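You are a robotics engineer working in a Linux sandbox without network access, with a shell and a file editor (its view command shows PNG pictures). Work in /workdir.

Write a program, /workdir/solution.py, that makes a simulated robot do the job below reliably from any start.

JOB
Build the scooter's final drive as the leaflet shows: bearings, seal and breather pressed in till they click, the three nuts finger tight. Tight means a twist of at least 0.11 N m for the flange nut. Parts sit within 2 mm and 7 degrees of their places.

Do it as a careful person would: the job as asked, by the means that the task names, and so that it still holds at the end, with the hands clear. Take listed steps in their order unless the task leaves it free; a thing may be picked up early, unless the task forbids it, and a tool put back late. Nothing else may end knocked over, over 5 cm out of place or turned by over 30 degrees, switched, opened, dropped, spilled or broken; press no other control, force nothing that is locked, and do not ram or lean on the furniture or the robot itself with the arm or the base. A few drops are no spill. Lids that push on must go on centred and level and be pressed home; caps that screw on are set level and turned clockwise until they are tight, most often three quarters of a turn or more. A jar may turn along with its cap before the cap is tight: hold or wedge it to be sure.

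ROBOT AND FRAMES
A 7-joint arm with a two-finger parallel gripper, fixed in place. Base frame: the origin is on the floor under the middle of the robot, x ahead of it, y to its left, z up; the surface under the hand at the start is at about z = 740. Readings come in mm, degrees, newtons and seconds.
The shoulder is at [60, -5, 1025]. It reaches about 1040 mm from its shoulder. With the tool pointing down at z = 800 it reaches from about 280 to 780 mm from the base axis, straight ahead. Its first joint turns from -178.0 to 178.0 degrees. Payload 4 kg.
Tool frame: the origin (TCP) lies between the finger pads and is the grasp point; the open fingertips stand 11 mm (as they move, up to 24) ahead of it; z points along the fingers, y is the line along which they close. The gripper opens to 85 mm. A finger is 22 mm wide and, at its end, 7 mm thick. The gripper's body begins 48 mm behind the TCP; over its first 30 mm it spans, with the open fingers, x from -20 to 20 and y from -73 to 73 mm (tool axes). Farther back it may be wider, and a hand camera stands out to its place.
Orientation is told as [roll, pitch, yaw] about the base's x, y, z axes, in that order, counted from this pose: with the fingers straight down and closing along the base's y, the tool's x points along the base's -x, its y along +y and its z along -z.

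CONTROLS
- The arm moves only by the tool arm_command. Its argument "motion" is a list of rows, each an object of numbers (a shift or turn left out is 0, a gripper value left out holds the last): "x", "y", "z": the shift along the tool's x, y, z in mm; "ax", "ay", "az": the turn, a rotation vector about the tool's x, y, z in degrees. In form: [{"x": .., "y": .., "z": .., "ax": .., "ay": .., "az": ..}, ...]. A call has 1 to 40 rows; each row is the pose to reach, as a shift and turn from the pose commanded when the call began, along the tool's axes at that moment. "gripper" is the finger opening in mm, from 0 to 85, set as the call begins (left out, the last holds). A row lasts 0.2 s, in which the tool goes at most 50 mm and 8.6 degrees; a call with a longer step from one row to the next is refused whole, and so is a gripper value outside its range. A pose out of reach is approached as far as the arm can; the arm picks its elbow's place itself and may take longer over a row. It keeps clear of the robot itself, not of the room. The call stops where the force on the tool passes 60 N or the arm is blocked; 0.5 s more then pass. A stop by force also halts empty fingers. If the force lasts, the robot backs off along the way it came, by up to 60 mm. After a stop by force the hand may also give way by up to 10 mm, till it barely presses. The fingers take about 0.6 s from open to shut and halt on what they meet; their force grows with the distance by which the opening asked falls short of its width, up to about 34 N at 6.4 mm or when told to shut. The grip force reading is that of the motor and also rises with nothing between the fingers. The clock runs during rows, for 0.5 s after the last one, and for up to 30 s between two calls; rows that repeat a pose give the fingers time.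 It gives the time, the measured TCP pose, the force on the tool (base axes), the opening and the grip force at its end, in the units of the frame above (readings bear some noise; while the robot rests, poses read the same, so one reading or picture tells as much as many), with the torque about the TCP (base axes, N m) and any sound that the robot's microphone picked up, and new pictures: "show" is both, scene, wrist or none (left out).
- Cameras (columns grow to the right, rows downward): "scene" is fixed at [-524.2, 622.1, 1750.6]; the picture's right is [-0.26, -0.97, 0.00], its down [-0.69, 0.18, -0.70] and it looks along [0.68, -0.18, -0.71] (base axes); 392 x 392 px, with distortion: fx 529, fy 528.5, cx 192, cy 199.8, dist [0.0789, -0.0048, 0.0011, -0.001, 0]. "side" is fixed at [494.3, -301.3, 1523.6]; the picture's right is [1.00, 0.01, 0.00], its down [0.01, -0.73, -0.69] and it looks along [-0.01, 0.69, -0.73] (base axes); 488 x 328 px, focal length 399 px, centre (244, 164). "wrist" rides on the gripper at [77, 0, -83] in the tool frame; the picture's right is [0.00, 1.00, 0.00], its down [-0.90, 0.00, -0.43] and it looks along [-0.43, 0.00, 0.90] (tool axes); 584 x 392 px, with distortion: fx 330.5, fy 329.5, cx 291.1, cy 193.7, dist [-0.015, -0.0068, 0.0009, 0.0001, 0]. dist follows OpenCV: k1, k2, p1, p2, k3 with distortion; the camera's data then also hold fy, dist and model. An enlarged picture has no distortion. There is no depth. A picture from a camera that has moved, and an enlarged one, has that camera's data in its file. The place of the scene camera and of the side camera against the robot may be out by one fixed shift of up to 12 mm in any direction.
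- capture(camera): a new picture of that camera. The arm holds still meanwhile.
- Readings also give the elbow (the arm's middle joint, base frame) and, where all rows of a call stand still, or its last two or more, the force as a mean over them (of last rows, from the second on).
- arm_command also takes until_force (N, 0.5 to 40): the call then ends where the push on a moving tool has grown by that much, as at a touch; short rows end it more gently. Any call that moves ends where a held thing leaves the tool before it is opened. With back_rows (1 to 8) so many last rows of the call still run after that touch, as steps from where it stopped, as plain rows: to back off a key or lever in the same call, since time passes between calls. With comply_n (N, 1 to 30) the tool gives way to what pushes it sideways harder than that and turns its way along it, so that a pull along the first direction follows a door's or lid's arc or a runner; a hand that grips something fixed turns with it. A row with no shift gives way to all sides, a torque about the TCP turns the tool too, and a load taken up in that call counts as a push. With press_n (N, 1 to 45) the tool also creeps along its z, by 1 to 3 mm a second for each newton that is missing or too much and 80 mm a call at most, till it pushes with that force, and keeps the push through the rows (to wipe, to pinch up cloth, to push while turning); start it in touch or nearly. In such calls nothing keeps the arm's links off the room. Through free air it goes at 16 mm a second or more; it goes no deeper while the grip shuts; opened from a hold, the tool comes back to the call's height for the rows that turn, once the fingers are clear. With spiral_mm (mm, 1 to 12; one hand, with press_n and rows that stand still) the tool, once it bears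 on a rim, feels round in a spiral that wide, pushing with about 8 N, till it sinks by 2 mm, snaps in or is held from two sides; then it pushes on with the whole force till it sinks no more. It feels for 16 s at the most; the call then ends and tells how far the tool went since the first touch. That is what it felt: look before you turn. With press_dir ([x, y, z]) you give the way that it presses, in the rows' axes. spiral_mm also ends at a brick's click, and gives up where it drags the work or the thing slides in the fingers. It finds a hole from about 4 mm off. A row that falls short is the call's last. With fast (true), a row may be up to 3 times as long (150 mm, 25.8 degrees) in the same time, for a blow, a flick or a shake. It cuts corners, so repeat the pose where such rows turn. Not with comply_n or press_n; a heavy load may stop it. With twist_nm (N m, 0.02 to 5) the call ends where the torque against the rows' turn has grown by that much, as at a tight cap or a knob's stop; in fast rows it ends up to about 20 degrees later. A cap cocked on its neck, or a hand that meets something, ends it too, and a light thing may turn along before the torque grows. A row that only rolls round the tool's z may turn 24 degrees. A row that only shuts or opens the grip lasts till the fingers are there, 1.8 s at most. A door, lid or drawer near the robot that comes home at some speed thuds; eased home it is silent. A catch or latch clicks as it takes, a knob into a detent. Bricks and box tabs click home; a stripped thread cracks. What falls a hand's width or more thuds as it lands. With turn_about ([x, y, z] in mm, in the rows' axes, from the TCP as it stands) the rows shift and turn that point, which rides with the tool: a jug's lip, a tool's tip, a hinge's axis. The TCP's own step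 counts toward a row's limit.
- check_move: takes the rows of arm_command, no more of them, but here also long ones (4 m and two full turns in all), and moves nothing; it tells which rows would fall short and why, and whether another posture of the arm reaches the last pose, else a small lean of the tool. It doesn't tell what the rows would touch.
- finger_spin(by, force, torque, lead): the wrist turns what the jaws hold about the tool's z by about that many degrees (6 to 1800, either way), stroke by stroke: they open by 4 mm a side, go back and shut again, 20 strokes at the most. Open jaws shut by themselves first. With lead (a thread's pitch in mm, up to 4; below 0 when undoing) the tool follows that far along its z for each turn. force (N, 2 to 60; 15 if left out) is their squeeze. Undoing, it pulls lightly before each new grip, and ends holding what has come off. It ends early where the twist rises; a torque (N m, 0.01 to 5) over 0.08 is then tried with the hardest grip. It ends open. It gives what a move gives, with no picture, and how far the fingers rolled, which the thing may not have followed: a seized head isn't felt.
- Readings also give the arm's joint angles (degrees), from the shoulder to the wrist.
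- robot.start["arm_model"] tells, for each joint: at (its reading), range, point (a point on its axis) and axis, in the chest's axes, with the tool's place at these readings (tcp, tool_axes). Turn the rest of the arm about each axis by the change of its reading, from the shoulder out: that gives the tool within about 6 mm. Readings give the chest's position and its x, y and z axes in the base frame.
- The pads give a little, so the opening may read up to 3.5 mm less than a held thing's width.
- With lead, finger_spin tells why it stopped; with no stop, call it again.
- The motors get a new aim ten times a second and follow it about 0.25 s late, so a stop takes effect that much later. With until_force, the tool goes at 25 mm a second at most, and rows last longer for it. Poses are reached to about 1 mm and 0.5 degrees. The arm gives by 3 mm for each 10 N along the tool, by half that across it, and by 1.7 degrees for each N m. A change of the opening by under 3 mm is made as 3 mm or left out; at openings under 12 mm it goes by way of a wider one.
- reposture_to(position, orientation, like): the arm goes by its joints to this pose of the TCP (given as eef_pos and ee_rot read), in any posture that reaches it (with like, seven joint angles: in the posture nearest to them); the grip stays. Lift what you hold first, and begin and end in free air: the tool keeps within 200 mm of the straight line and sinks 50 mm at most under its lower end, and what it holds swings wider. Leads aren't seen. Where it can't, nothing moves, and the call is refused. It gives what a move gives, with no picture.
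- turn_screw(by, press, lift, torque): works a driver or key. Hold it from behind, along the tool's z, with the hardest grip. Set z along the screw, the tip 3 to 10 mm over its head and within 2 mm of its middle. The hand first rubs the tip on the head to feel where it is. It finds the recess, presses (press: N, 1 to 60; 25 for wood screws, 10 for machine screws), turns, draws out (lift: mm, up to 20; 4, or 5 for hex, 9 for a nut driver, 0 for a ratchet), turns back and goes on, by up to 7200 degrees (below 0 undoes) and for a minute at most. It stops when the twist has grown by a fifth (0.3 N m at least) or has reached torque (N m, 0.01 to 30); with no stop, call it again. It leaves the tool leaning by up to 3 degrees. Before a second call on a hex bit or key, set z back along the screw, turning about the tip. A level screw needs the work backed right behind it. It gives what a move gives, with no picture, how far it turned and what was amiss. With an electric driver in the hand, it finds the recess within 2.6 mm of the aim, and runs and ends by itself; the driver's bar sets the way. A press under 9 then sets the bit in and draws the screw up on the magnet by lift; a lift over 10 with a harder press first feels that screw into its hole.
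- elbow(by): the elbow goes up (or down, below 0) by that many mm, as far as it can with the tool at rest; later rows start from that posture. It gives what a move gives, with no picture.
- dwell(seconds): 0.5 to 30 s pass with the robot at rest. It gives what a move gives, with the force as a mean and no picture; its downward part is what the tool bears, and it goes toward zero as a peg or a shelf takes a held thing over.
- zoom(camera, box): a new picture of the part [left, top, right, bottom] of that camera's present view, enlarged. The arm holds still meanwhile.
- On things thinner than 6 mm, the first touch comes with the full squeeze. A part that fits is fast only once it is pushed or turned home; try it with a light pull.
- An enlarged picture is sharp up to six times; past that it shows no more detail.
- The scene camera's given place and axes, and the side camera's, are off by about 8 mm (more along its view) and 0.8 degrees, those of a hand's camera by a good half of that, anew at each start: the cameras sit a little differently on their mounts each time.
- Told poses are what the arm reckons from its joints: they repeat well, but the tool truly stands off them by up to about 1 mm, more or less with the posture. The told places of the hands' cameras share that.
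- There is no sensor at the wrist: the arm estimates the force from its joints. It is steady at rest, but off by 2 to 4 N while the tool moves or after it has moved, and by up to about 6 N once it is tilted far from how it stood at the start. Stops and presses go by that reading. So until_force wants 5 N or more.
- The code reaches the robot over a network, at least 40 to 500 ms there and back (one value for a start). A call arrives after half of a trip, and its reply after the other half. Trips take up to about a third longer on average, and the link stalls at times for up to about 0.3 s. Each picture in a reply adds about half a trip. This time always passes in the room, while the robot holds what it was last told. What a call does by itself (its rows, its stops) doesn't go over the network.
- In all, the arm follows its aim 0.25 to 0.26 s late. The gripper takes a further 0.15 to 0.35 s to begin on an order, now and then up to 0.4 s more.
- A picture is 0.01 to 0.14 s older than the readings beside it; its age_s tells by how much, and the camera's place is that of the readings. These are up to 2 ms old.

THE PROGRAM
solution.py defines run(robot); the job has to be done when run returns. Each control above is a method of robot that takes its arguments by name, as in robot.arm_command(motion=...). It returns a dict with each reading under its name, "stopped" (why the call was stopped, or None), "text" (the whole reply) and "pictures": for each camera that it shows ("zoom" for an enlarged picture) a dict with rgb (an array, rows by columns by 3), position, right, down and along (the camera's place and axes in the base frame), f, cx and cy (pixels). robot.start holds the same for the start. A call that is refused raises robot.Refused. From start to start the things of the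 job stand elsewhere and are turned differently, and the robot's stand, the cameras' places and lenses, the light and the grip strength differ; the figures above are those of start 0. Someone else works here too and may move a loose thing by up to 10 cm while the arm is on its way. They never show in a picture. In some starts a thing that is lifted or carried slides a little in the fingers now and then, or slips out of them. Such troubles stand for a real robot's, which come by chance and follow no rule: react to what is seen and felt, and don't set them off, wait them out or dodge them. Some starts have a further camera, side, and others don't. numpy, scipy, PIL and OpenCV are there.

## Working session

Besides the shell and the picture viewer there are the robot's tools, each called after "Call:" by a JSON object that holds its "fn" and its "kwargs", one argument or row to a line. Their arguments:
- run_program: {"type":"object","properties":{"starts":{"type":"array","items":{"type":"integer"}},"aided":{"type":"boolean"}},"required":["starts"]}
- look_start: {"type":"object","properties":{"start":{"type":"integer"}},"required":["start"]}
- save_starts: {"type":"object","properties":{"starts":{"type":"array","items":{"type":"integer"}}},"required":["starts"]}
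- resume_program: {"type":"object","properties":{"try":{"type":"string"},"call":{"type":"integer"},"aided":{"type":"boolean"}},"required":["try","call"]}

Start 0 reads:
time_s: 0.0
eef_pos: [421.7, 183.4, 1073.3]
ee_rot: [0.0, 0.0, 0.0]
contact_force: [0.0, 0.0, 0.0]
torque: [0.0, 0.0, 0.0]
opening: 85.3
gripper_force: 0.1
joint angles: [2.1, 16.0, -33.0, 85.5, 8.7, 81.1, 144.5]
elbow: [173.0, -2.0, 1430.0]
chest position: [-0.1, -0.1, 1024.8]
chest axes: [[1.0, 0.0, 0.0], [0.0, 1.0, 0.0], [0.0, 0.0, 1.0]]
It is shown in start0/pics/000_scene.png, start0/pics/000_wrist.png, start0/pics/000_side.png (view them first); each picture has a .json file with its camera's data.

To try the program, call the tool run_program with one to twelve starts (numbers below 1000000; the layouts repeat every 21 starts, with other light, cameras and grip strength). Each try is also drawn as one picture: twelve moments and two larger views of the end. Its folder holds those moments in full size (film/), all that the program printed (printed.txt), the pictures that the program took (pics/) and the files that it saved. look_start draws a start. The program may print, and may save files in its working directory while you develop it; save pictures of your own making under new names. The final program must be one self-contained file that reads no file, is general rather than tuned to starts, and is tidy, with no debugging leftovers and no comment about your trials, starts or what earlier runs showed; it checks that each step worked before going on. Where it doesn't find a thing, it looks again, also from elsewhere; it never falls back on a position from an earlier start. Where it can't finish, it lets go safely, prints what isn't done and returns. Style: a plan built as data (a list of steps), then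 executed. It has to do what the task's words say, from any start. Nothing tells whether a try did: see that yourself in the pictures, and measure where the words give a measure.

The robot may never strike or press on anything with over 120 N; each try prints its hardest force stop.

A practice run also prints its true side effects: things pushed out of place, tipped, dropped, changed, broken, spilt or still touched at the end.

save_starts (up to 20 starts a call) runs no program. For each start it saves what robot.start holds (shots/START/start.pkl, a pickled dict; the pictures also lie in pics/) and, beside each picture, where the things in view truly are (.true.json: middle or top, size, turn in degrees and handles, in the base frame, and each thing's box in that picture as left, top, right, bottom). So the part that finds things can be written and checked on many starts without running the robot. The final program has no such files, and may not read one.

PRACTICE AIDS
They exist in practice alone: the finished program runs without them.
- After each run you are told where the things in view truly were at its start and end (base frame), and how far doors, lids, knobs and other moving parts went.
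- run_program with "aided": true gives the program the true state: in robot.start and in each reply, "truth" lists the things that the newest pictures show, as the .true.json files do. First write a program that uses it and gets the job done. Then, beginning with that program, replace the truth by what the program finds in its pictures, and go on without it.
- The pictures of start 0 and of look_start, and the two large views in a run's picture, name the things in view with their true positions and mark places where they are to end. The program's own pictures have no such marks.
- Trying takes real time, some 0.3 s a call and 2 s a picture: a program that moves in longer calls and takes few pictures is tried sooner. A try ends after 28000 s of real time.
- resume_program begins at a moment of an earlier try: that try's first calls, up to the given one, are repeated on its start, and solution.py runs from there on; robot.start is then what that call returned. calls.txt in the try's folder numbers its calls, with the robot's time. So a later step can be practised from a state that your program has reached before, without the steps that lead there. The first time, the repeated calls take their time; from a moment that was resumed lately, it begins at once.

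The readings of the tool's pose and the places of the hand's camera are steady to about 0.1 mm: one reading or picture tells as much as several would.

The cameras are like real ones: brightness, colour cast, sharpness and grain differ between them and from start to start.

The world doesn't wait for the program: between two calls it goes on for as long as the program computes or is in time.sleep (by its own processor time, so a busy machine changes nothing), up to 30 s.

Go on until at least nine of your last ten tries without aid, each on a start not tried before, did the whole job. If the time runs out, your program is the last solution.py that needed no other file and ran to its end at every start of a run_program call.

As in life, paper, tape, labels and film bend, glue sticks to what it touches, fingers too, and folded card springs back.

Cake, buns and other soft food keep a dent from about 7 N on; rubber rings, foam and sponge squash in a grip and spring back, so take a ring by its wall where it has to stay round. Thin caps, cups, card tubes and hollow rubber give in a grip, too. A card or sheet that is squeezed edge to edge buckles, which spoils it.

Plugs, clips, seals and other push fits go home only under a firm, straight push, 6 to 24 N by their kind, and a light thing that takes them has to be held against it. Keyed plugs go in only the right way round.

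```bash
cd /workdir; ls -laR . | head -50; cat start0/pics/*.json; nproc; free -g; python3 -c "import cv2,scipy,numpy;print(cv2.__version__,scipy.__version__,numpy.__version__)"
```

```text
.:
total 16
drwxr-xr-x  4 agent agent 4096 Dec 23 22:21 .
drwxr-xr-x 22 root  root  4096 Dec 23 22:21 ..
drwxr-xr-x  2 agent agent 4096 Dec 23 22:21 pics
drwxr-xr-x  3 agent agent 4096 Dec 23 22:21 start0

./pics:
total 8
drwxr-xr-x 2 agent agent 4096 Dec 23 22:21 .
drwxr-xr-x 4 agent agent 4096 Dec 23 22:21 ..

./start0:
total 12
drwxr-xr-x 3 agent agent 4096 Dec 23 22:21 .
drwxr-xr-x 4 agent agent 4096 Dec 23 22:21 ..
drwxr-xr-x 2 agent agent 4096 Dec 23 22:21 pics

./start0/pics:
total 876
drwxr-xr-x 2 agent agent   4096 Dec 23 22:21 .
drwxr-xr-x 3 agent agent   4096 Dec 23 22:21 ..
-rw-r--r-- 1 agent agent    276 Jan  1  1970 000_scene.json
-rw-r--r-- 1 agent agent 228744 Jan  1  1970 000_scene.png
-rw-r--r-- 1 agent agent    194 Jan  1  1970 000_side.json
-rw-r--r-- 1 agent agent 277979 Jan  1  1970 000_side.png
-rw-r--r-- 1 agent agent    272 Jan  1  1970 000_wrist.json
-rw-r--r-- 1 agent agent 365095 Jan  1  1970 000_wrist.png
{"position": [-524.2, 622.1, 1750.6], "right": [-0.2573, -0.9663, 0.0], "down": [-0.6883, 0.1833, -0.7019], "along": [0.6782, -0.1806, -0.7123], "f": 529.0, "cx": 192.0, "cy": 199.8, "fy": 528.5, "dist": [0.0789, -0.0048, 0.0011, -0.001, 0], "model": "radial", "age_s": 0.093}{"position": [494.3, -301.3, 1523.6], "right": [0.9999, 0.0138, 0.0], "down": [0.0101, -0.7275, -0.686], "along": [-0.0095, 0.6859, -0.7276], "f": 399.4, "cx": 244.0, "cy": 164.0, "age_s": 0.07}{"position": [344.7, 183.2, 1157.7], "right": [0.0029, 1.0, 0.0001], "down": [0.9024, -0.0026, 0.4309], "along": [0.4309, -0.0012, -0.9024], "f": 330.5, "cx": 291.1, "cy": 193.7, "fy": 329.5,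 "dist": [-0.015, -0.0068, 0.0009, 0.0001, 0], "model": "radial", "age_s": 0.049}2
               total        used        free      shared  buff/cache   available
Mem:               3           0           3           0           0           3
Swap:              0           0           0
4.12.0 1.16.1 2.3.5
```

View /workdir/start0/pics/000_scene.png

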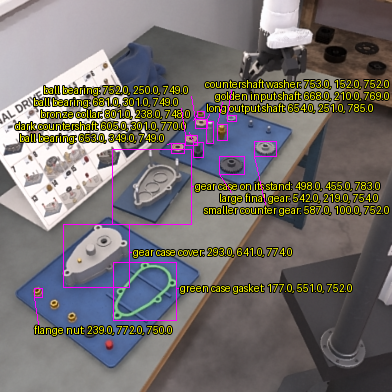

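View /workdir/start0/pics/000_wrist.png

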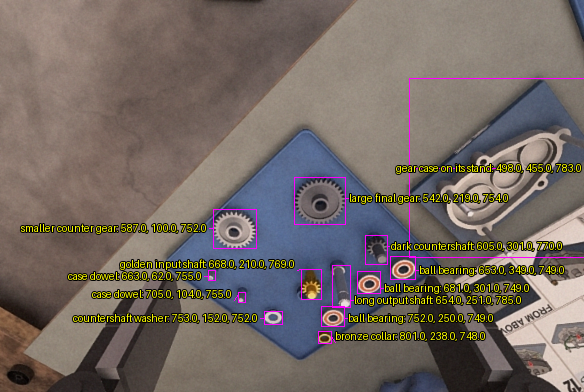

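View /workdir/start0/pics/000_side.png

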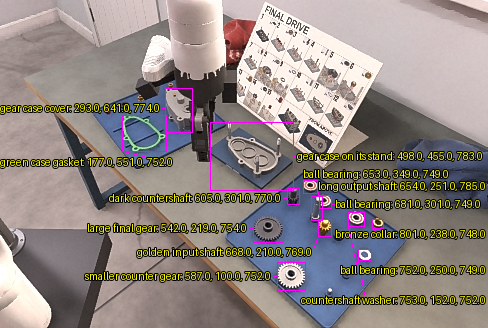

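Call:
{"fn": "save_starts", "kwargs": {
  "starts": [0,1,2,3,4,5,6,7,8,9,10,11,12,13,14,15,16,17,18,19]
}}

```text
shots/0: start.pkl, pics/000_scene.true.json, pics/000_wrist.true.json, pics/000_side.true.json
shots/1: start.pkl, pics/000_scene.true.json, pics/000_wrist.true.json, pics/000_side.true.json
shots/2: start.pkl, pics/000_scene.true.json, pics/000_wrist.true.json, pics/000_side.true.json
shots/3: start.pkl, pics/000_scene.true.json, pics/000_wrist.true.json, pics/000_side.true.json
shots/4: start.pkl, pics/000_scene.true.json, pics/000_wrist.true.json, pics/000_side.true.json
shots/5: start.pkl, pics/000_scene.true.json, pics/000_wrist.true.json, pics/000_side.true.json
shots/6: start.pkl, pics/000_scene.true.json, pics/000_wrist.true.json, pics/000_side.true.json
shots/7: start.pkl, pics/000_scene.true.json, pics/000_wrist.true.json, pics/000_side.true.json
shots/8: start.pkl, pics/000_scene.true.json, pics/000_wrist.true.json, pics/000_side.true.json
shots/9: start.pkl, pics/000_scene.true.json, pics/000_wrist.true.json, pics/000_side.true.json
shots/10: start.pkl, pics/000_scene.true.json, pics/000_wrist.true.json, pics/000_side.true.json
shots/11: start.pkl, pics/000_scene.true.json, pics/000_wrist.true.json, pics/000_side.true.json
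shots/12: start.pkl, pics/000_scene.true.json, pics/000_wrist.true.json, pics/000_side.true.json
shots/13: start.pkl, pics/000_scene.true.json, pics/000_wrist.true.json, pics/000_side.true.json
shots/14: start.pkl, pics/000_scene.true.json, pics/000_wrist.true.json, pics/000_side.true.json
shots/15: start.pkl, pics/000_scene.true.json, pics/000_wrist.true.json, pics/000_side.true.json
shots/16: start.pkl, pics/000_scene.true.json, pics/000_wrist.true.json, pics/000_side.true.json
shots/17: start.pkl, pics/000_scene.true.json, pics/000_wrist.true.json, pics/000_side.true.json
shots/18: start.pkl, pics/000_scene.true.json, pics/000_wrist.true.json, pics/000_side.true.json
shots/19: start.pkl, pics/000_scene.true.json, pics/000_wrist.true.json, pics/000_side.true.json
```

Call:
{"fn": "save_starts", "kwargs": {
  "starts": [20]
}}

```text
shots/20: start.pkl, pics/000_scene.true.json, pics/000_wrist.true.json, pics/000_side.true.json
```

```bash
cd /workdir; ls -R shots/0 shots/1; cat shots/0/pics/000_scene.true.json; echo; echo; cat shots/0/pics/000_side.true.json; python3 -c "
import pickle
s=pickle.load(open('shots/0/start.pkl','rb'))
for k,v in s.items():
    if k=='pictures':
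        for c,p in v.items(): print(c,{a:(b if a!='rgb' else b.shape) for a,b in p.items()})
    else: print(k,v)
"
```

```text
shots/0:
pics
start.pkl

shots/0/pics:
000_scene.json
000_scene.png
000_scene.true.json
000_side.json
000_side.png
000_side.true.json
000_wrist.json
000_wrist.png
000_wrist.true.json

shots/1:
pics
start.pkl

shots/1/pics:
000_scene.json
000_scene.png
000_scene.true.json
000_side.json
000_side.png
000_side.true.json
000_wrist.json
000_wrist.png
000_wrist.true.json
{"time_s": 0.0, "things": [{"name": "gear case on its stand", "centre": [498.0, 455.0, 783.0], "size": [200.0, 130.0, 86.0], "yaw": -42.0, "tilt": 0, "foot_top_z": [740.0, 826.0], "box": [112, 149, 191, 224]}, {"name": "dark countershaft", "centre": [605.0, 301.0, 770.0], "size": [28.0, 28.0, 50.0], "yaw": -45.0, "tilt": 0, "foot_top_z": [744.0, 795.0], "box": [193, 142, 203, 157]}, {"name": "long output shaft", "centre": [654.0, 251.0, 785.0], "size": [19.0, 19.0, 80.0], "yaw": -45.0, "tilt": 0, "foot_top_z": [744.0, 825.0], "box": [206, 121, 213, 143]}, {"name": "golden input shaft", "centre": [668.0, 210.0, 769.0], "size": [28.0, 28.0, 50.0], "yaw": -150.0, "tilt": 0, "foot_top_z": [744.0, 794.0], "box": [217, 124, 227, 140]}, {"name": "large final gear", "centre": [542.0, 219.0, 754.0], "size": [68.0, 68.0, 20.0], "yaw": -45.0, "tilt": 0, "foot_top_z": [744.0, 764.0], "box": [219, 156, 244, 174]}, {"name": "smaller counter gear", "centre": [587.0, 100.0, 752.0], "size": [60.0, 60.0, 16.0], "yaw": 132.0, "tilt": 0, "foot_top_z": [744.0, 760.0], "box": [254, 141, 276, 156]}, {"name": "bronze collar", "centre": [801.0, 238.0, 748.0], "size": [22.0, 22.0, 9.0], "yaw": -134.0, "tilt": 0, "foot_top_z": [744.0, 753.0], "box": [197, 111, 204, 117]}, {"name": "countershaft washer", "centre":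 [753.0, 152.0, 752.0], "size": [28.0, 28.0, 2.0], "yaw": -45.0, "tilt": 0, "foot_top_z": [751.0, 753.0], "box": [227, 115, 236, 121]}, {"name": "case dowel", "centre": [705.0, 104.0, 755.0], "size": [8.0, 8.0, 22.0], "yaw": -45.0, "tilt": 0, "foot_top_z": [744.0, 766.0]}, {"name": "case dowel", "centre": [663.0, 62.0, 755.0], "size": [8.0, 8.0, 22.0], "yaw": -45.0, "tilt": 0, "foot_top_z": [744.0, 766.0]}, {"name": "green case gasket", "centre": [177.0, 551.0, 752.0], "size": [170.0, 102.0, 2.0], "yaw": -52.0, "tilt": 0, "foot_top_z": [751.0, 752.0], "box": [113, 262, 176, 320]}, {"name": "gear case cover", "centre": [293.0, 641.0, 774.0], "size": [170.0, 102.0, 60.0], "yaw": -52.0, "tilt": 0, "foot_top_z": [744.0, 804.0], "box": [63, 224, 129, 287]}, {"name": "ball bearing", "centre": [653.0, 349.0, 749.0], "size": [35.0, 35.0, 11.0], "yaw": -45.0, "tilt": 0, "foot_top_z": [744.0, 755.0], "box": [171, 143, 184, 153]}, {"name": "ball bearing", "centre": [681.0, 301.0, 749.0], "size": [35.0, 35.0, 11.0], "yaw": 168.0, "tilt": 0, "foot_top_z": [744.0, 755.0], "box": [185, 135, 197, 145]}, {"name": "ball bearing", "centre": [752.0, 250.0, 749.0], "size": [35.0, 35.0, 11.0], "yaw": -45.0, "tilt": 0, "foot_top_z": [744.0, 755.0], "box": [195, 119, 207, 128]}, {"name": "flange nut", "centre": [239.0, 772.0, 750.0], "size": [18.0, 18.0, 12.0], "yaw": -52.0, "tilt": 0, "foot_top_z": [744.0, 756.0], "box": [34, 288, 42, 297]}]}

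{"time_s": 0.0, "things": [{"name": "gear case on its stand", "centre": [498.0, 455.0, 783.0], "size": [200.0, 130.0, 86.0], "yaw": -42.0, "tilt": 0, "foot_top_z": [740.0, 826.0], "box": [210, 122, 293, 190]}, {"name": "dark countershaft", "centre": [605.0, 301.0, 770.0], "size": [28.0, 28.0, 50.0], "yaw": -45.0, "tilt": 0, "foot_top_z": [744.0, 795.0], "box": [287, 188, 299, 204]}, {"name": "long output shaft", "centre": [654.0, 251.0, 785.0], "size": [19.0, 19.0, 80.0], "yaw": -45.0, "tilt": 0, "foot_top_z": [744.0, 825.0], "box": [311, 196, 322, 220]}, {"name": "golden input shaft", "centre": [668.0, 210.0, 769.0], "size": [28.0, 28.0, 50.0], "yaw": -150.0, "tilt": 0, "foot_top_z": [744.0, 794.0], "box": [318, 219, 331, 236]}, {"name": "large final gear", "centre": [542.0, 219.0, 754.0], "size": [68.0, 68.0, 20.0], "yaw": -45.0, "tilt": 0, "foot_top_z": [744.0, 764.0], "box": [253, 215, 283, 242]}, {"name": "smaller counter gear", "centre": [587.0, 100.0, 752.0], "size": [60.0, 60.0, 16.0], "yaw": 132.0, "tilt": 0, "foot_top_z": [744.0, 760.0], "box": [277, 262, 305, 290]}, {"name": "bronze collar", "centre": [801.0, 238.0, 748.0], "size": [22.0, 22.0, 9.0], "yaw": -134.0, "tilt": 0, "foot_top_z": [744.0, 753.0], "box": [372, 219, 383, 228]}, {"name": "countershaft washer", "centre": [753.0, 152.0, 752.0], "size": [28.0, 28.0, 2.0], "yaw": -45.0, "tilt": 0, "foot_top_z": [751.0, 753.0], "box": [358, 249, 371, 260]}, {"name": "case dowel", "centre": [705.0, 104.0, 755.0], "size": [8.0, 8.0, 22.0], "yaw": -45.0, "tilt": 0, "foot_top_z": [744.0, 766.0]}, {"name": "case dowel", "centre": [663.0, 62.0, 755.0], "size": [8.0, 8.0, 22.0], "yaw": -45.0, "tilt": 0, "foot_top_z": [744.0, 766.0]}, {"name": "green case gasket", "centre": [177.0, 551.0, 752.0], "size": [170.0, 102.0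, 2.0], "yaw": -52.0, "tilt": 0, "foot_top_z": [751.0, 752.0], "box": [122, 115, 166, 151]}, {"name": "gear case cover", "centre": [293.0, 641.0, 774.0], "size": [170.0, 102.0, 60.0], "yaw": -52.0, "tilt": 0, "foot_top_z": [744.0, 804.0], "box": [165, 88, 192, 132]}, {"name": "ball bearing", "centre": [653.0, 349.0, 749.0], "size": [35.0, 35.0, 11.0], "yaw": -45.0, "tilt": 0, "foot_top_z": [744.0, 755.0], "box": [303, 180, 317, 193]}, {"name": "ball bearing", "centre": [681.0, 301.0, 749.0], "size": [35.0, 35.0, 11.0], "yaw": 168.0, "tilt": 0, "foot_top_z": [744.0, 755.0], "box": [319, 195, 331, 208]}, {"name": "ball bearing", "centre": [752.0, 250.0, 749.0], "size": [35.0, 35.0, 11.0], "yaw": -45.0, "tilt": 0, "foot_top_z": [744.0, 755.0], "box": [348, 212, 364, 226]}, {"name": "flange nut", "centre": [239.0, 772.0, 750.0], "size": [18.0, 18.0, 12.0], "yaw": -52.0, "tilt": 0, "foot_top_z": [744.0, 756.0]}]}stopped None
text time_s: 0.0
eef_pos: [421.7, 183.4, 1073.3]
ee_rot: [0.0, 0.0, 0.0]
contact_force: [0.0, 0.0, 0.0]
torque: [0.0, 0.0, 0.0]
opening: 85.3
gripper_force: 0.1
joint angles: [2.1, 16.0, -33.0, 85.5, 8.7, 81.1, 144.5]
elbow: [173.0, -2.0, 1430.0]
chest position: [-0.1, -0.1, 1024.8]
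chest axes: [[1.0, 0.0, 0.0], [0.0, 1.0, 0.0], [0.0, 0.0, 1.0]]
time_s 0.0
eef_pos [421.7, 183.4, 1073.3]
ee_rot [0.0, 0.0, 0.0]
contact_force [0.0, 0.0, 0.0]
torque [0.0, 0.0, 0.0]
opening 85.3
gripper_force 0.1
joint angles [2.1, 16.0, -33.0, 85.5, 8.7, 81.1, 144.5]
elbow [173.0, -2.0, 1430.0]
chest position [-0.1, -0.1, 1024.8]
chest axes [[1.0, 0.0, 0.0], [0.0, 1.0, 0.0], [0.0, 0.0, 1.0]]
scene {'position': array([-524.2,  622.1, 1750.6]), 'right': array([-0.2573, -0.9663,  0.    ]), 'down': array([-0.6883,  0.1833, -0.7019]), 'along': array([ 0.6782, -0.1806, -0.7123]), 'f': 529.0, 'cx': 192.0, 'cy': 199.8, 'fy': 528.5, 'dist': array([ 0.0789, -0.0048,  0.0011, -0.001 ,  0.    ]), 'model': 'radial', 'age_s': 0.093, 'rgb': (392, 392, 3)}
wrist {'position': array([ 344.7,  183.2, 1157.7]), 'right': array([2.9e-03, 1.0e+00, 1.0e-04]), 'down': array([ 0.9024, -0.0026,  0.4309]), 'along': array([ 0.4309, -0.0012, -0.9024]), 'f': 330.5, 'cx': 291.1, 'cy': 193.7, 'fy': 329.5, 'dist': array([-0.015 , -0.0068,  0.0009,  0.0001,  0.    ]), 'model': 'radial', 'age_s': 0.049, 'rgb': (392, 584, 3)}
side {'position': array([ 494.3, -301.3, 1523.6]), 'right': array([0.9999, 0.0138, 0.    ]), 'down': array([ 0.0101, -0.7275, -0.686 ]), 'along': array([-0.0095,  0.6859, -0.7276]), 'f': 399.4, 'cx': 244.0, 'cy': 164.0, 'age_s': 0.07, 'rgb': (328, 488, 3)}
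arm_model {'at': [2.11, 15.96, -33.03, 85.48, 8.72, 81.14, 144.53], 'range': [[-175.0, 175.0], [-126.0, 126.0], [-175.0, 175.0], [2.0, 145.0], [-175.0, 175.0], [-117.0, 117.0], [-175.0, 175.0]], 'point': [[60.0, 0.0, -128.4], [60.2, -5.4, 0.0], [118.2, -9.6, 202.3], [172.5, -2.3, 405.5], [336.7, 122.5, 374.3], [421.9, 183.3, 358.0], [421.7, 183.5, 190.6]], 'axis': [[0.0, 0.0, 1.0], [-0.0368, 0.9993, 0.0], [-0.2748, -0.0101, -0.9614], [-0.5546, 0.8185, 0.1499], [-0.8047, -0.5734, 0.154], [-0.5803, 0.8144, 0.0], [0.0, 0.0, 1.0]], 'slides': [False, False, False, False, False, False, False], 'tcp': [421.7, 183.5, 48.5], 'tool_axes': [[-1.0, 0.0, 0.0], [0.0, 1.0, 0.0], [0.0, 0.0, -1.0]]}
```

```bash
cd /workdir; python3 -c "
import json,glob,pickle
for i in range(21):
    s=pickle.load(open(f'shots/{i}/start.pkl','rb'))
    print('=====',i,s['eef_pos'],s['ee_rot'],s['chest position'],list(s['pictures']), s['joint angles'])
    seen=set()
    for c in ['scene','wrist','side']:
        try: t=json.load(open(f'shots/{i}/pics/000_{c}.true.json'))
        except: continue
        for th in t['things']:
            k=(th['name'],tuple(th['centre']))
            if k in seen: continue
            seen.add(k)
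            if i<3 or 'case on' in th['name'] or 'cover' in th['name'] or 'collar' in th['name']: print({a:b for a,b in th.items() if a!='box'})
"
```

```text
===== 0 [421.7, 183.4, 1073.3] [0.0, 0.0, 0.0] [-0.1, -0.1, 1024.8] ['scene', 'wrist', 'side'] [2.1, 16.0, -33.0, 85.5, 8.7, 81.1, 144.5]
{'name': 'gear case on its stand', 'centre': [498.0, 455.0, 783.0], 'size': [200.0, 130.0, 86.0], 'yaw': -42.0, 'tilt': 0, 'foot_top_z': [740.0, 826.0]}
{'name': 'dark countershaft', 'centre': [605.0, 301.0, 770.0], 'size': [28.0, 28.0, 50.0], 'yaw': -45.0, 'tilt': 0, 'foot_top_z': [744.0, 795.0]}
{'name': 'long output shaft', 'centre': [654.0, 251.0, 785.0], 'size': [19.0, 19.0, 80.0], 'yaw': -45.0, 'tilt': 0, 'foot_top_z': [744.0, 825.0]}
{'name': 'golden input shaft', 'centre': [668.0, 210.0, 769.0], 'size': [28.0, 28.0, 50.0], 'yaw': -150.0, 'tilt': 0, 'foot_top_z': [744.0, 794.0]}
{'name': 'large final gear', 'centre': [542.0, 219.0, 754.0], 'size': [68.0, 68.0, 20.0], 'yaw': -45.0, 'tilt': 0, 'foot_top_z': [744.0, 764.0]}
{'name': 'smaller counter gear', 'centre': [587.0, 100.0, 752.0], 'size': [60.0, 60.0, 16.0], 'yaw': 132.0, 'tilt': 0, 'foot_top_z': [744.0, 760.0]}
{'name': 'bronze collar', 'centre': [801.0, 238.0, 748.0], 'size': [22.0, 22.0, 9.0], 'yaw': -134.0, 'tilt': 0, 'foot_top_z': [744.0, 753.0]}
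{'name': 'countershaft washer', 'centre': [753.0, 152.0, 752.0], 'size': [28.0, 28.0, 2.0], 'yaw': -45.0, 'tilt': 0, 'foot_top_z': [751.0, 753.0]}
{'name': 'case dowel', 'centre': [705.0, 104.0, 755.0], 'size': [8.0, 8.0, 22.0], 'yaw': -45.0, 'tilt': 0, 'foot_top_z': [744.0, 766.0]}
{'name': 'case dowel', 'centre': [663.0, 62.0, 755.0], 'size': [8.0, 8.0, 22.0], 'yaw': -45.0, 'tilt': 0, 'foot_top_z': [744.0, 766.0]}
{'name': 'green case gasket', 'centre': [177.0, 551.0, 752.0], 'size': [170.0, 102.0, 2.0], 'yaw': -52.0, 'tilt': 0, 'foot_top_z': [751.0, 752.0]}
{'name': 'gear case cover', 'centre': [293.0, 641.0, 774.0], 'size': [170.0, 102.0, 60.0], 'yaw': -52.0, 'tilt': 0, 'foot_top_z': [744.0, 804.0]}
{'name': 'ball bearing', 'centre': [653.0, 349.0, 749.0], 'size': [35.0, 35.0, 11.0], 'yaw': -45.0, 'tilt': 0, 'foot_top_z': [744.0, 755.0]}
{'name': 'ball bearing', 'centre': [681.0, 301.0, 749.0], 'size': [35.0, 35.0, 11.0], 'yaw': 168.0, 'tilt': 0, 'foot_top_z': [744.0, 755.0]}
{'name': 'ball bearing', 'centre': [752.0, 250.0, 749.0], 'size': [35.0, 35.0, 11.0], 'yaw': -45.0, 'tilt': 0, 'foot_top_z': [744.0, 755.0]}
{'name': 'flange nut', 'centre': [239.0, 772.0, 750.0], 'size': [18.0, 18.0, 12.0], 'yaw': -52.0, 'tilt': 0, 'foot_top_z': [744.0, 756.0]}
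===== 1 [155.6, -415.1, 1082.0] [-0.1, 0.0, 0.1] [0.0, 0.1, 1024.9] ['scene', 'wrist', 'side'] [-76.2, 15.6, 1.3, 81.4, -0.3, 82.8, -102.3]
{'name': 'gear case on its stand', 'centre': [393.0, -414.0, 783.0], 'size': [200.0, 130.0, 86.0], 'yaw': -136.0, 'tilt': 0, 'foot_top_z': [740.0, 826.0]}
{'name': 'dark countershaft', 'centre': [208.0, -528.0, 770.0], 'size': [28.0, 28.0, 50.0], 'yaw': -131.0, 'tilt': 0, 'foot_top_z': [744.0, 795.0]}
{'name': 'long output shaft', 'centre': [162.0, -581.0, 785.0], 'size': [19.0, 19.0, 80.0], 'yaw': -131.0, 'tilt': 0, 'foot_top_z': [744.0, 825.0]}
{'name': 'golden input shaft', 'centre': [117.0, -634.0, 770.0], 'size': [28.0, 28.0, 50.0], 'yaw': -131.0, 'tilt': 0, 'foot_top_z': [744.0, 795.0]}
{'name': 'large final gear', 'centre': [122.0, -472.0, 754.0], 'size': [68.0, 68.0, 20.0], 'yaw': -131.0, 'tilt': 0, 'foot_top_z': [744.0, 764.0]}
{'name': 'smaller counter gear', 'centre': [37.0, -519.0, 752.0], 'size': [60.0, 60.0, 16.0], 'yaw': -85.0, 'tilt': 0, 'foot_top_z': [744.0, 760.0]}
{'name': 'bronze collar', 'centre': [303.0, -634.0, 744.0], 'size': [22.0, 22.0, 9.0], 'yaw': 129.0, 'tilt': 0, 'foot_top_z': [740.0, 749.0]}
{'name': 'countershaft washer', 'centre': [71.0, -688.0, 752.0], 'size': [28.0, 28.0, 2.0], 'yaw': -131.0, 'tilt': 0, 'foot_top_z': [751.0, 753.0]}
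{'name': 'case dowel', 'centre': [19.0, -643.0, 755.0], 'size': [8.0, 8.0, 22.0], 'yaw': -131.0, 'tilt': 0, 'foot_top_z': [744.0, 766.0]}
{'name': 'case dowel', 'centre': [-26.0, -605.0, 755.0], 'size': [8.0, 8.0, 22.0], 'yaw': -131.0, 'tilt': 0, 'foot_top_z': [744.0, 766.0]}
{'name': 'green case gasket', 'centre': [473.0, -122.0, 752.0], 'size': [170.0, 102.0, 2.0], 'yaw': -131.0, 'tilt': 0, 'foot_top_z': [751.0, 752.0]}
{'name': 'gear case cover', 'centre': [583.0, -219.0, 774.0], 'size': [170.0, 102.0, 60.0], 'yaw': -131.0, 'tilt': 0, 'foot_top_z': [744.0, 804.0]}
{'name': 'ball bearing', 'centre': [220.0, -779.0, 745.0], 'size': [35.0, 35.0, 11.0], 'yaw': 78.0, 'tilt': 0, 'foot_top_z': [740.0, 751.0]}
{'name': 'ball bearing', 'centre': [226.0, -600.0, 749.0], 'size': [35.0, 35.0, 11.0], 'yaw': 157.0, 'tilt': 0, 'foot_top_z': [744.0, 755.0]}
{'name': 'ball bearing', 'centre': [168.0, -679.0, 749.0], 'size': [35.0, 35.0, 11.0], 'yaw': -131.0, 'tilt': 0, 'foot_top_z': [744.0, 755.0]}
{'name': 'flange nut', 'centre': [702.0, -142.0, 750.0], 'size': [18.0, 18.0, 12.0], 'yaw': -131.0, 'tilt': 0, 'foot_top_z': [744.0, 756.0]}
===== 2 [422.9, 180.8, 1070.6] [0.0, 0.0, 0.0] [0.0, -0.1, 1024.6] ['scene', 'wrist', 'side'] [1.5, 16.0, -33.2, 85.9, 8.8, 80.6, 144.9]
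{'name': 'gear case on its stand', 'centre': [390.0, 436.0, 783.0], 'size': [200.0, 130.0, 86.0], 'yaw': 120.0, 'tilt': 0, 'foot_top_z': [740.0, 826.0]}
{'name': 'dark countershaft', 'centre': [486.0, 253.0, 770.0], 'size': [28.0, 28.0, 50.0], 'yaw': -50.0, 'tilt': 0, 'foot_top_z': [744.0, 795.0]}
{'name': 'long output shaft', 'centre': [531.0, 199.0, 785.0], 'size': [19.0, 19.0, 80.0], 'yaw': -50.0, 'tilt': 0, 'foot_top_z': [744.0, 825.0]}
{'name': 'golden input shaft', 'centre': [575.0, 145.0, 770.0], 'size': [28.0, 28.0, 50.0], 'yaw': -50.0, 'tilt': 0, 'foot_top_z': [744.0, 795.0]}
{'name': 'large final gear', 'centre': [416.0, 178.0, 754.0], 'size': [68.0, 68.0, 20.0], 'yaw': -50.0, 'tilt': 0, 'foot_top_z': [744.0, 764.0]}
{'name': 'smaller counter gear', 'centre': [485.0, 120.0, 752.0], 'size': [60.0, 60.0, 16.0], 'yaw': -1.0, 'tilt': 0, 'foot_top_z': [744.0, 760.0]}
{'name': 'bronze collar', 'centre': [581.0, 375.0, 744.0], 'size': [22.0, 22.0, 9.0], 'yaw': -21.0, 'tilt': 0, 'foot_top_z': [740.0, 749.0]}
{'name': 'countershaft washer', 'centre': [620.0, 91.0, 752.0], 'size': [28.0, 28.0, 2.0], 'yaw': -50.0, 'tilt': 0, 'foot_top_z': [751.0, 753.0]}
{'name': 'case dowel', 'centre': [567.0, 48.0, 755.0], 'size': [8.0, 8.0, 22.0], 'yaw': -50.0, 'tilt': 0, 'foot_top_z': [744.0, 766.0]}
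{'name': 'case dowel', 'centre': [521.0, 10.0, 755.0], 'size': [8.0, 8.0, 22.0], 'yaw': -50.0, 'tilt': 0, 'foot_top_z': [744.0, 766.0]}
{'name': 'green case gasket', 'centre': [94.0, 509.0, 752.0], 'size': [170.0, 102.0, 2.0], 'yaw': -43.0, 'tilt': 0, 'foot_top_z': [751.0, 752.0]}
{'name': 'gear case cover', 'centre': [194.0, 617.0, 774.0], 'size': [170.0, 102.0, 60.0], 'yaw': -43.0, 'tilt': 0, 'foot_top_z': [744.0, 804.0]}
{'name': 'ball bearing', 'centre': [538.0, 296.0, 749.0], 'size': [35.0, 35.0, 11.0], 'yaw': -50.0, 'tilt': 0, 'foot_top_z': [744.0, 755.0]}
{'name': 'ball bearing', 'centre': [591.0, 226.0, 749.0], 'size': [35.0, 35.0, 11.0], 'yaw': 125.0, 'tilt': 0, 'foot_top_z': [744.0, 755.0]}
{'name': 'ball bearing', 'centre': [628.0, 189.0, 749.0], 'size': [35.0, 35.0, 11.0], 'yaw': -50.0, 'tilt': 0, 'foot_top_z': [744.0, 755.0]}
{'name': 'flange nut', 'centre': [120.0, 737.0, 750.0], 'size': [18.0, 18.0, 12.0], 'yaw': -43.0, 'tilt': 0, 'foot_top_z': [744.0, 756.0]}
===== 3 [305.6, 343.0, 1063.3] [-0.1, 0.1, 0.0] [-0.0, -0.0, 1024.8] ['scene', 'wrist', 'side'] [51.2, 15.8, -4.1, 84.7, 1.1, 79.7, 124.7]
{'name': 'gear case on its stand', 'centre': [379.0, 485.0, 783.0], 'size': [200.0, 130.0, 86.0], 'yaw': -52.0, 'tilt': 0, 'foot_top_z': [740.0, 826.0]}
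{'name': 'bronze collar', 'centre': [577.0, 443.0, 744.0], 'size': [22.0, 22.0, 9.0], 'yaw': -101.0, 'tilt': 0, 'foot_top_z': [740.0, 749.0]}
{'name': 'gear case cover', 'centre': [196.0, 662.0, 774.0], 'size': [170.0, 102.0, 60.0], 'yaw': -51.0, 'tilt': 0, 'foot_top_z': [744.0, 804.0]}
===== 4 [438.1, 109.0, 1112.2] [0.0, -0.1, 0.1] [0.1, -0.0, 1025.0] ['scene', 'wrist', 'side'] [-30.0, 22.9, -69.4, 80.7, 21.4, 90.8, 142.6]
{'name': 'gear case on its stand', 'centre': [498.0, 339.0, 783.0], 'size': [200.0, 130.0, 86.0], 'yaw': -45.0, 'tilt': 0, 'foot_top_z': [740.0, 826.0]}
{'name': 'bronze collar', 'centre': [811.0, 142.0, 744.0], 'size': [22.0, 22.0, 9.0], 'yaw': 66.0, 'tilt': 0, 'foot_top_z': [740.0, 749.0]}
{'name': 'gear case cover', 'centre': [273.0, 524.0, 774.0], 'size': [170.0, 102.0, 60.0], 'yaw': -45.0, 'tilt': 0, 'foot_top_z': [744.0, 804.0]}
===== 5 [465.1, 114.2, 1039.8] [0.0, 0.0, 0.0] [-0.0, 0.2, 1024.8] ['scene', 'wrist', 'side'] [-24.9, 27.9, -63.2, 87.2, 25.1, 80.4, 140.2]
{'name': 'gear case on its stand', 'centre': [525.0, 287.0, 783.0], 'size': [200.0, 130.0, 86.0], 'yaw': 42.0, 'tilt': 0, 'foot_top_z': [740.0, 826.0]}
{'name': 'bronze collar', 'centre': [827.0, 124.0, 744.0], 'size': [22.0, 22.0, 9.0], 'yaw': 39.0, 'tilt': 0, 'foot_top_z': [740.0, 749.0]}
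{'name': 'gear case cover', 'centre': [308.0, 528.0, 774.0], 'size': [170.0, 102.0, 60.0], 'yaw': 147.0, 'tilt': 0, 'foot_top_z': [744.0, 804.0]}
===== 6 [450.8, 91.3, 1045.6] [0.0, 0.0, 0.0] [0.2, 0.0, 1024.6] ['scene', 'wrist', 'side'] [-30.6, 24.9, -64.5, 89.9, 22.7, 79.7, 144.1]
{'name': 'gear case on its stand', 'centre': [432.0, 393.0, 783.0], 'size': [200.0, 130.0, 86.0], 'yaw': -43.0, 'tilt': 0, 'foot_top_z': [740.0, 826.0]}
{'name': 'bronze collar', 'centre': [607.0, 270.0, 748.0], 'size': [22.0, 22.0, 9.0], 'yaw': -159.0, 'tilt': 0, 'foot_top_z': [744.0, 753.0]}
{'name': 'gear case cover', 'centre': [222.0, 567.0, 774.0], 'size': [170.0, 102.0, 60.0], 'yaw': -48.0, 'tilt': 0, 'foot_top_z': [744.0, 804.0]}
===== 7 [426.5, -195.5, 1062.0] [0.0, 0.0, -0.1] [0.1, -0.1, 1024.6] ['scene', 'wrist', 'side'] [1.7, 16.5, 40.7, 87.4, -10.9, 80.1, -140.4]
{'name': 'gear case on its stand', 'centre': [623.0, -35.0, 783.0], 'size': [200.0, 130.0, 86.0], 'yaw': 104.0, 'tilt': 0, 'foot_top_z': [740.0, 826.0]}
{'name': 'bronze collar', 'centre': [728.0, -199.0, 744.0], 'size': [22.0, 22.0, 9.0], 'yaw': -73.0, 'tilt': 0, 'foot_top_z': [740.0, 749.0]}
{'name': 'gear case cover', 'centre': [609.0, 275.0, 774.0], 'size': [170.0, 102.0, 60.0], 'yaw': -90.0, 'tilt': 0, 'foot_top_z': [744.0, 804.0]}
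===== 8 [384.5, 252.8, 1113.5] [0.0, -0.1, 0.2] [0.1, 0.2, 1024.6] ['scene', 'wrist', 'side'] [32.8, 13.5, -6.8, 78.6, 1.7, 87.8, 140.8]
{'name': 'gear case on its stand', 'centre': [455.0, 353.0, 783.0], 'size': [200.0, 130.0, 86.0], 'yaw': -121.0, 'tilt': 0, 'foot_top_z': [740.0, 826.0]}
{'name': 'bronze collar', 'centre': [769.0, 229.0, 744.0], 'size': [22.0, 22.0, 9.0], 'yaw': -84.0, 'tilt': 0, 'foot_top_z': [740.0, 749.0]}
{'name': 'gear case cover', 'centre': [251.0, 537.0, 774.0], 'size': [170.0, 102.0, 60.0], 'yaw': -44.0, 'tilt': 0, 'foot_top_z': [744.0, 804.0]}
===== 9 [218.5, 306.5, 1100.8] [0.0, 0.0, 0.0] [-0.0, 0.0, 1024.8] ['scene', 'wrist', 'side'] [61.8, 4.4, -0.7, 91.8, 0.0, 83.7, 117.5]
{'name': 'gear case on its stand', 'centre': [526.0, 435.0, 783.0], 'size': [200.0, 130.0, 86.0], 'yaw': -38.0, 'tilt': 0, 'foot_top_z': [740.0, 826.0]}
{'name': 'bronze collar', 'centre': [876.0, 306.0, 744.0], 'size': [22.0, 22.0, 9.0], 'yaw': 77.0, 'tilt': 0, 'foot_top_z': [740.0, 749.0]}
{'name': 'gear case cover', 'centre': [332.0, 636.0, 774.0], 'size': [170.0, 102.0, 60.0], 'yaw': -37.0, 'tilt': 0, 'foot_top_z': [744.0, 804.0]}
===== 10 [132.3, 352.3, 1110.4] [-0.1, 0.0, 0.1] [0.2, 0.1, 1024.8] ['scene', 'wrist', 'side'] [77.5, 6.4, -0.9, 87.8, 0.2, 85.9, 101.7]
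{'name': 'gear case on its stand', 'centre': [389.0, 407.0, 783.0], 'size': [200.0, 130.0, 86.0], 'yaw': -38.0, 'tilt': 0, 'foot_top_z': [740.0, 826.0]}
{'name': 'bronze collar', 'centre': [738.0, 278.0, 744.0], 'size': [22.0, 22.0, 9.0], 'yaw': 61.0, 'tilt': 0, 'foot_top_z': [740.0, 749.0]}
{'name': 'gear case cover', 'centre': [177.0, 608.0, 774.0], 'size': [170.0, 102.0, 60.0], 'yaw': -44.0, 'tilt': 0, 'foot_top_z': [744.0, 804.0]}
===== 11 [235.2, 293.3, 1109.2] [-0.1, 0.0, 0.0] [-0.1, -0.1, 1024.7] ['scene', 'wrist', 'side'] [58.9, 3.9, -0.1, 90.8, 0.0, 85.3, 121.0]
{'name': 'gear case on its stand', 'centre': [382.0, 410.0, 783.0], 'size': [200.0, 130.0, 86.0], 'yaw': -45.0, 'tilt': 0, 'foot_top_z': [740.0, 826.0]}
{'name': 'bronze collar', 'centre': [746.0, 332.0, 744.0], 'size': [22.0, 22.0, 9.0], 'yaw': -85.0, 'tilt': 0, 'foot_top_z': [740.0, 749.0]}
{'name': 'gear case cover', 'centre': [184.0, 604.0, 774.0], 'size': [170.0, 102.0, 60.0], 'yaw': -51.0, 'tilt': 0, 'foot_top_z': [744.0, 804.0]}
===== 12 [311.6, 351.6, 1011.3] [0.1, -0.1, 0.1] [-0.1, 0.1, 1024.8] ['scene', 'wrist', 'side'] [53.9, 18.7, -0.4, 90.4, 0.2, 70.8, 125.7]
{'name': 'gear case on its stand', 'centre': [488.0, 304.0, 783.0], 'size': [200.0, 130.0, 86.0], 'yaw': -45.0, 'tilt': 0, 'foot_top_z': [740.0, 826.0]}
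{'name': 'bronze collar', 'centre': [831.0, 158.0, 744.0], 'size': [22.0, 22.0, 9.0], 'yaw': -163.0, 'tilt': 0, 'foot_top_z': [740.0, 749.0]}
{'name': 'gear case cover', 'centre': [288.0, 532.0, 774.0], 'size': [170.0, 102.0, 60.0], 'yaw': -33.0, 'tilt': 0, 'foot_top_z': [744.0, 804.0]}
===== 13 [180.6, 422.2, 1003.5] [0.0, 0.0, 0.0] [0.0, 0.0, 1024.8] ['scene', 'wrist', 'side'] [74.5, 20.0, 0.8, 89.9, -0.3, 70.1, 106.4]
{'name': 'gear case on its stand', 'centre': [461.0, 414.0, 783.0], 'size': [200.0, 130.0, 86.0], 'yaw': -54.0, 'tilt': 0, 'foot_top_z': [740.0, 826.0]}
{'name': 'bronze collar', 'centre': [833.0, 305.0, 744.0], 'size': [22.0, 22.0, 9.0], 'yaw': 41.0, 'tilt': 0, 'foot_top_z': [740.0, 749.0]}
{'name': 'gear case cover', 'centre': [244.0, 640.0, 774.0], 'size': [170.0, 102.0, 60.0], 'yaw': -43.0, 'tilt': 0, 'foot_top_z': [744.0, 804.0]}
===== 14 [537.7, 78.5, 1018.5] [0.0, 0.0, 0.0] [-0.0, -0.0, 1024.8] ['scene', 'wrist', 'side'] [-21.4, 35.1, -54.9, 77.7, 28.4, 81.4, 147.5]
{'name': 'gear case on its stand', 'centre': [399.0, 444.0, 783.0], 'size': [200.0, 130.0, 86.0], 'yaw': -41.0, 'tilt': 0, 'foot_top_z': [740.0, 826.0]}
{'name': 'bronze collar', 'centre': [573.0, 379.0, 744.0], 'size': [22.0, 22.0, 9.0], 'yaw': -5.0, 'tilt': 0, 'foot_top_z': [740.0, 749.0]}
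{'name': 'gear case cover', 'centre': [168.0, 626.0, 774.0], 'size': [170.0, 102.0, 60.0], 'yaw': -40.0, 'tilt': 0, 'foot_top_z': [744.0, 804.0]}
===== 15 [458.6, -23.8, 1056.3] [-0.1, 0.0, 0.0] [0.0, 0.1, 1024.9] ['scene', 'wrist', 'side'] [123.8, -45.0, 79.4, 91.6, 44.4, 96.4, 137.6]
{'name': 'gear case on its stand', 'centre': [448.0, 471.0, 783.0], 'size': [200.0, 130.0, 86.0], 'yaw': -33.0, 'tilt': 0, 'foot_top_z': [740.0, 826.0]}
{'name': 'bronze collar', 'centre': [768.0, 363.0, 744.0], 'size': [22.0, 22.0, 9.0], 'yaw': 79.0, 'tilt': 0, 'foot_top_z': [740.0, 749.0]}
{'name': 'gear case cover', 'centre': [217.0, 647.0, 774.0], 'size': [170.0, 102.0, 60.0], 'yaw': -50.0, 'tilt': 0, 'foot_top_z': [744.0, 804.0]}
===== 16 [147.6, 345.9, 1110.5] [0.0, 0.0, 0.0] [0.0, 0.3, 1024.7] ['scene', 'wrist', 'side'] [75.0, 5.9, -0.5, 88.3, 0.0, 85.8, 104.4]
{'name': 'gear case on its stand', 'centre': [464.0, 427.0, 783.0], 'size': [200.0, 130.0, 86.0], 'yaw': -48.0, 'tilt': 0, 'foot_top_z': [740.0, 826.0]}
{'name': 'bronze collar', 'centre': [750.0, 301.0, 744.0], 'size': [22.0, 22.0, 9.0], 'yaw': 81.0, 'tilt': 0, 'foot_top_z': [740.0, 749.0]}
{'name': 'gear case cover', 'centre': [248.0, 639.0, 774.0], 'size': [170.0, 102.0, 60.0], 'yaw': -41.0, 'tilt': 0, 'foot_top_z': [744.0, 804.0]}
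===== 17 [504.3, -202.4, 1002.8] [0.0, 0.0, 0.1] [-0.0, -0.1, 1024.8] ['scene', 'wrist', 'side'] [0.4, 29.6, 41.0, 81.3, -19.5, 76.3, -138.5]
{'name': 'gear case on its stand', 'centre': [592.0, 26.0, 783.0], 'size': [200.0, 130.0, 86.0], 'yaw': -80.0, 'tilt': 0, 'foot_top_z': [740.0, 826.0]}
{'name': 'bronze collar', 'centre': [663.0, -327.0, 744.0], 'size': [22.0, 22.0, 9.0], 'yaw': 53.0, 'tilt': 0, 'foot_top_z': [740.0, 749.0]}
{'name': 'gear case cover', 'centre': [563.0, 310.0, 774.0], 'size': [170.0, 102.0, 60.0], 'yaw': -91.0, 'tilt': 0, 'foot_top_z': [744.0, 804.0]}
===== 18 [321.8, 362.3, 1050.7] [0.0, 0.0, 0.0] [0.0, -0.1, 1024.9] ['scene', 'wrist', 'side'] [53.2, 19.2, -1.1, 82.1, 0.4, 78.6, 125.7]
{'name': 'gear case on its stand', 'centre': [549.0, 367.0, 783.0], 'size': [200.0, 130.0, 86.0], 'yaw': -31.0, 'tilt': 0, 'foot_top_z': [740.0, 826.0]}
{'name': 'bronze collar', 'centre': [830.0, 74.0, 748.0], 'size': [22.0, 22.0, 9.0], 'yaw': -87.0, 'tilt': 0, 'foot_top_z': [744.0, 753.0]}
{'name': 'gear case cover', 'centre': [334.0, 703.0, 770.0], 'size': [170.0, 102.0, 60.0], 'yaw': 128.0, 'tilt': 0, 'foot_top_z': [740.0, 800.0]}
===== 19 [170.5, 427.0, 1053.0] [0.0, 0.0, 0.0] [0.1, 0.1, 1024.7] ['scene', 'wrist', 'side'] [76.1, 18.4, 1.1, 82.9, -0.4, 78.7, 105.0]
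{'name': 'gear case on its stand', 'centre': [373.0, 425.0, 783.0], 'size': [200.0, 130.0, 86.0], 'yaw': 31.0, 'tilt': 0, 'foot_top_z': [740.0, 826.0]}
{'name': 'bronze collar', 'centre': [741.0, 294.0, 744.0], 'size': [22.0, 22.0, 9.0], 'yaw': 5.0, 'tilt': 0, 'foot_top_z': [740.0, 749.0]}
{'name': 'gear case cover', 'centre': [200.0, 586.0, 774.0], 'size': [170.0, 102.0, 60.0], 'yaw': 139.0, 'tilt': 0, 'foot_top_z': [744.0, 804.0]}
===== 20 [451.8, -58.2, 1100.7] [0.0, 0.0, 0.0] [0.1, 0.1, 1024.9] ['scene', 'wrist', 'side'] [20.1, 12.3, 36.9, 84.5, -7.4, 85.7, -163.2]
{'name': 'gear case on its stand', 'centre': [504.0, 449.0, 783.0], 'size': [200.0, 130.0, 86.0], 'yaw': -52.0, 'tilt': 0, 'foot_top_z': [740.0, 826.0]}
{'name': 'bronze collar', 'centre': [754.0, 325.0, 744.0], 'size': [22.0, 22.0, 9.0], 'yaw': 43.0, 'tilt': 0, 'foot_top_z': [740.0, 749.0]}
{'name': 'gear case cover', 'centre': [283.0, 652.0, 774.0], 'size': [170.0, 102.0, 60.0], 'yaw': -41.0, 'tilt': 0, 'foot_top_z': [744.0, 804.0]}
```

```bash
cd /workdir; python3 -c "
import pickle,cv2,numpy as np
ims=[]
for i in range(21):
    s=pickle.load(open(f'shots/{i}/start.pkl','rb'))
    im=s['pictures']['scene']['rgb']; print(i,im.shape, s['pictures']['wrist']['rgb'].shape, s['pictures']['wrist']['f'], s['pictures']['scene']['position'], s['pictures']['scene']['f'])
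    im=cv2.resize(im,(392,392)); cv2.putText(im,str(i),(5,25),0,1,(255,255,0),2); ims.append(im)
ims+= [ims[0]*0]*3
cv2.imwrite('pics/all_scene_a.png',np.vstack([np.hstack(ims[r*4:r*4+4]) for r in range(3)])[...,::-1])
cv2.imwrite('pics/all_scene_b.png',np.vstack([np.hstack(ims[r*4:r*4+4]) for r in range(3,6)])[...,::-1])
"
```

```text
0 (392, 392, 3) (392, 584, 3) 330.5 [-524.2  622.1 1750.6] 529.0
1 (392, 392, 3) (392, 584, 3) 330.5 [-451.4 -509.2 1478.6] 393.1
2 (392, 392, 3) (392, 584, 3) 330.5 [ 321.6 -442.  1417.6] 447.4
3 (392, 392, 3) (392, 584, 3) 330.5 [ 467.2 -151.9 1626.9] 401.0
4 (392, 392, 3) (392, 584, 3) 330.5 [ 637.1 -517.3 1398.7] 435.6
5 (392, 392, 3) (392, 584, 3) 330.5 [ 388.4 -526.3 1430.5] 401.5
6 (392, 392, 3) (392, 584, 3) 330.5 [-416.6  670.6 1283.5] 414.8
7 (392, 392, 3) (392, 584, 3) 330.5 [ -18.1  869.  1683.9] 529.0
8 (392, 392, 3) (392, 584, 3) 330.5 [ 743.  -300.6 1605.6] 401.9
9 (392, 392, 3) (392, 584, 3) 330.5 [ 633.8 -426.6 1412.4] 407.4
10 (392, 392, 3) (392, 584, 3) 330.5 [ 559.8 -334.7 1531.4] 425.2
11 (392, 392, 3) (392, 584, 3) 330.5 [-417.7  704.4 1360.8] 405.1
12 (392, 392, 3) (392, 584, 3) 330.5 [ 376.1 -556.7 1397.4] 404.2
13 (392, 392, 3) (392, 584, 3) 330.5 [ 822.6 -634.6 1618.1] 529.0
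14 (392, 392, 3) (392, 584, 3) 330.5 [-291.3  319.  1644.8] 406.6
15 (392, 392, 3) (392, 584, 3) 330.5 [-711.7  614.6 1600.8] 524.0
16 (392, 392, 3) (392, 584, 3) 330.5 [ 495.2 -159.4 1677.9] 413.2
17 (392, 392, 3) (392, 584, 3) 330.5 [ 106.   605.3 1543. ] 378.1
18 (392, 392, 3) (392, 584, 3) 330.5 [ 707.2 -424.6 1461.9] 433.7
19 (392, 392, 3) (392, 584, 3) 330.5 [ 476.  -335.7 1538.7] 430.8
20 (392, 392, 3) (392, 584, 3) 330.5 [ 521.7 -209.9 1613.6] 419.0
```

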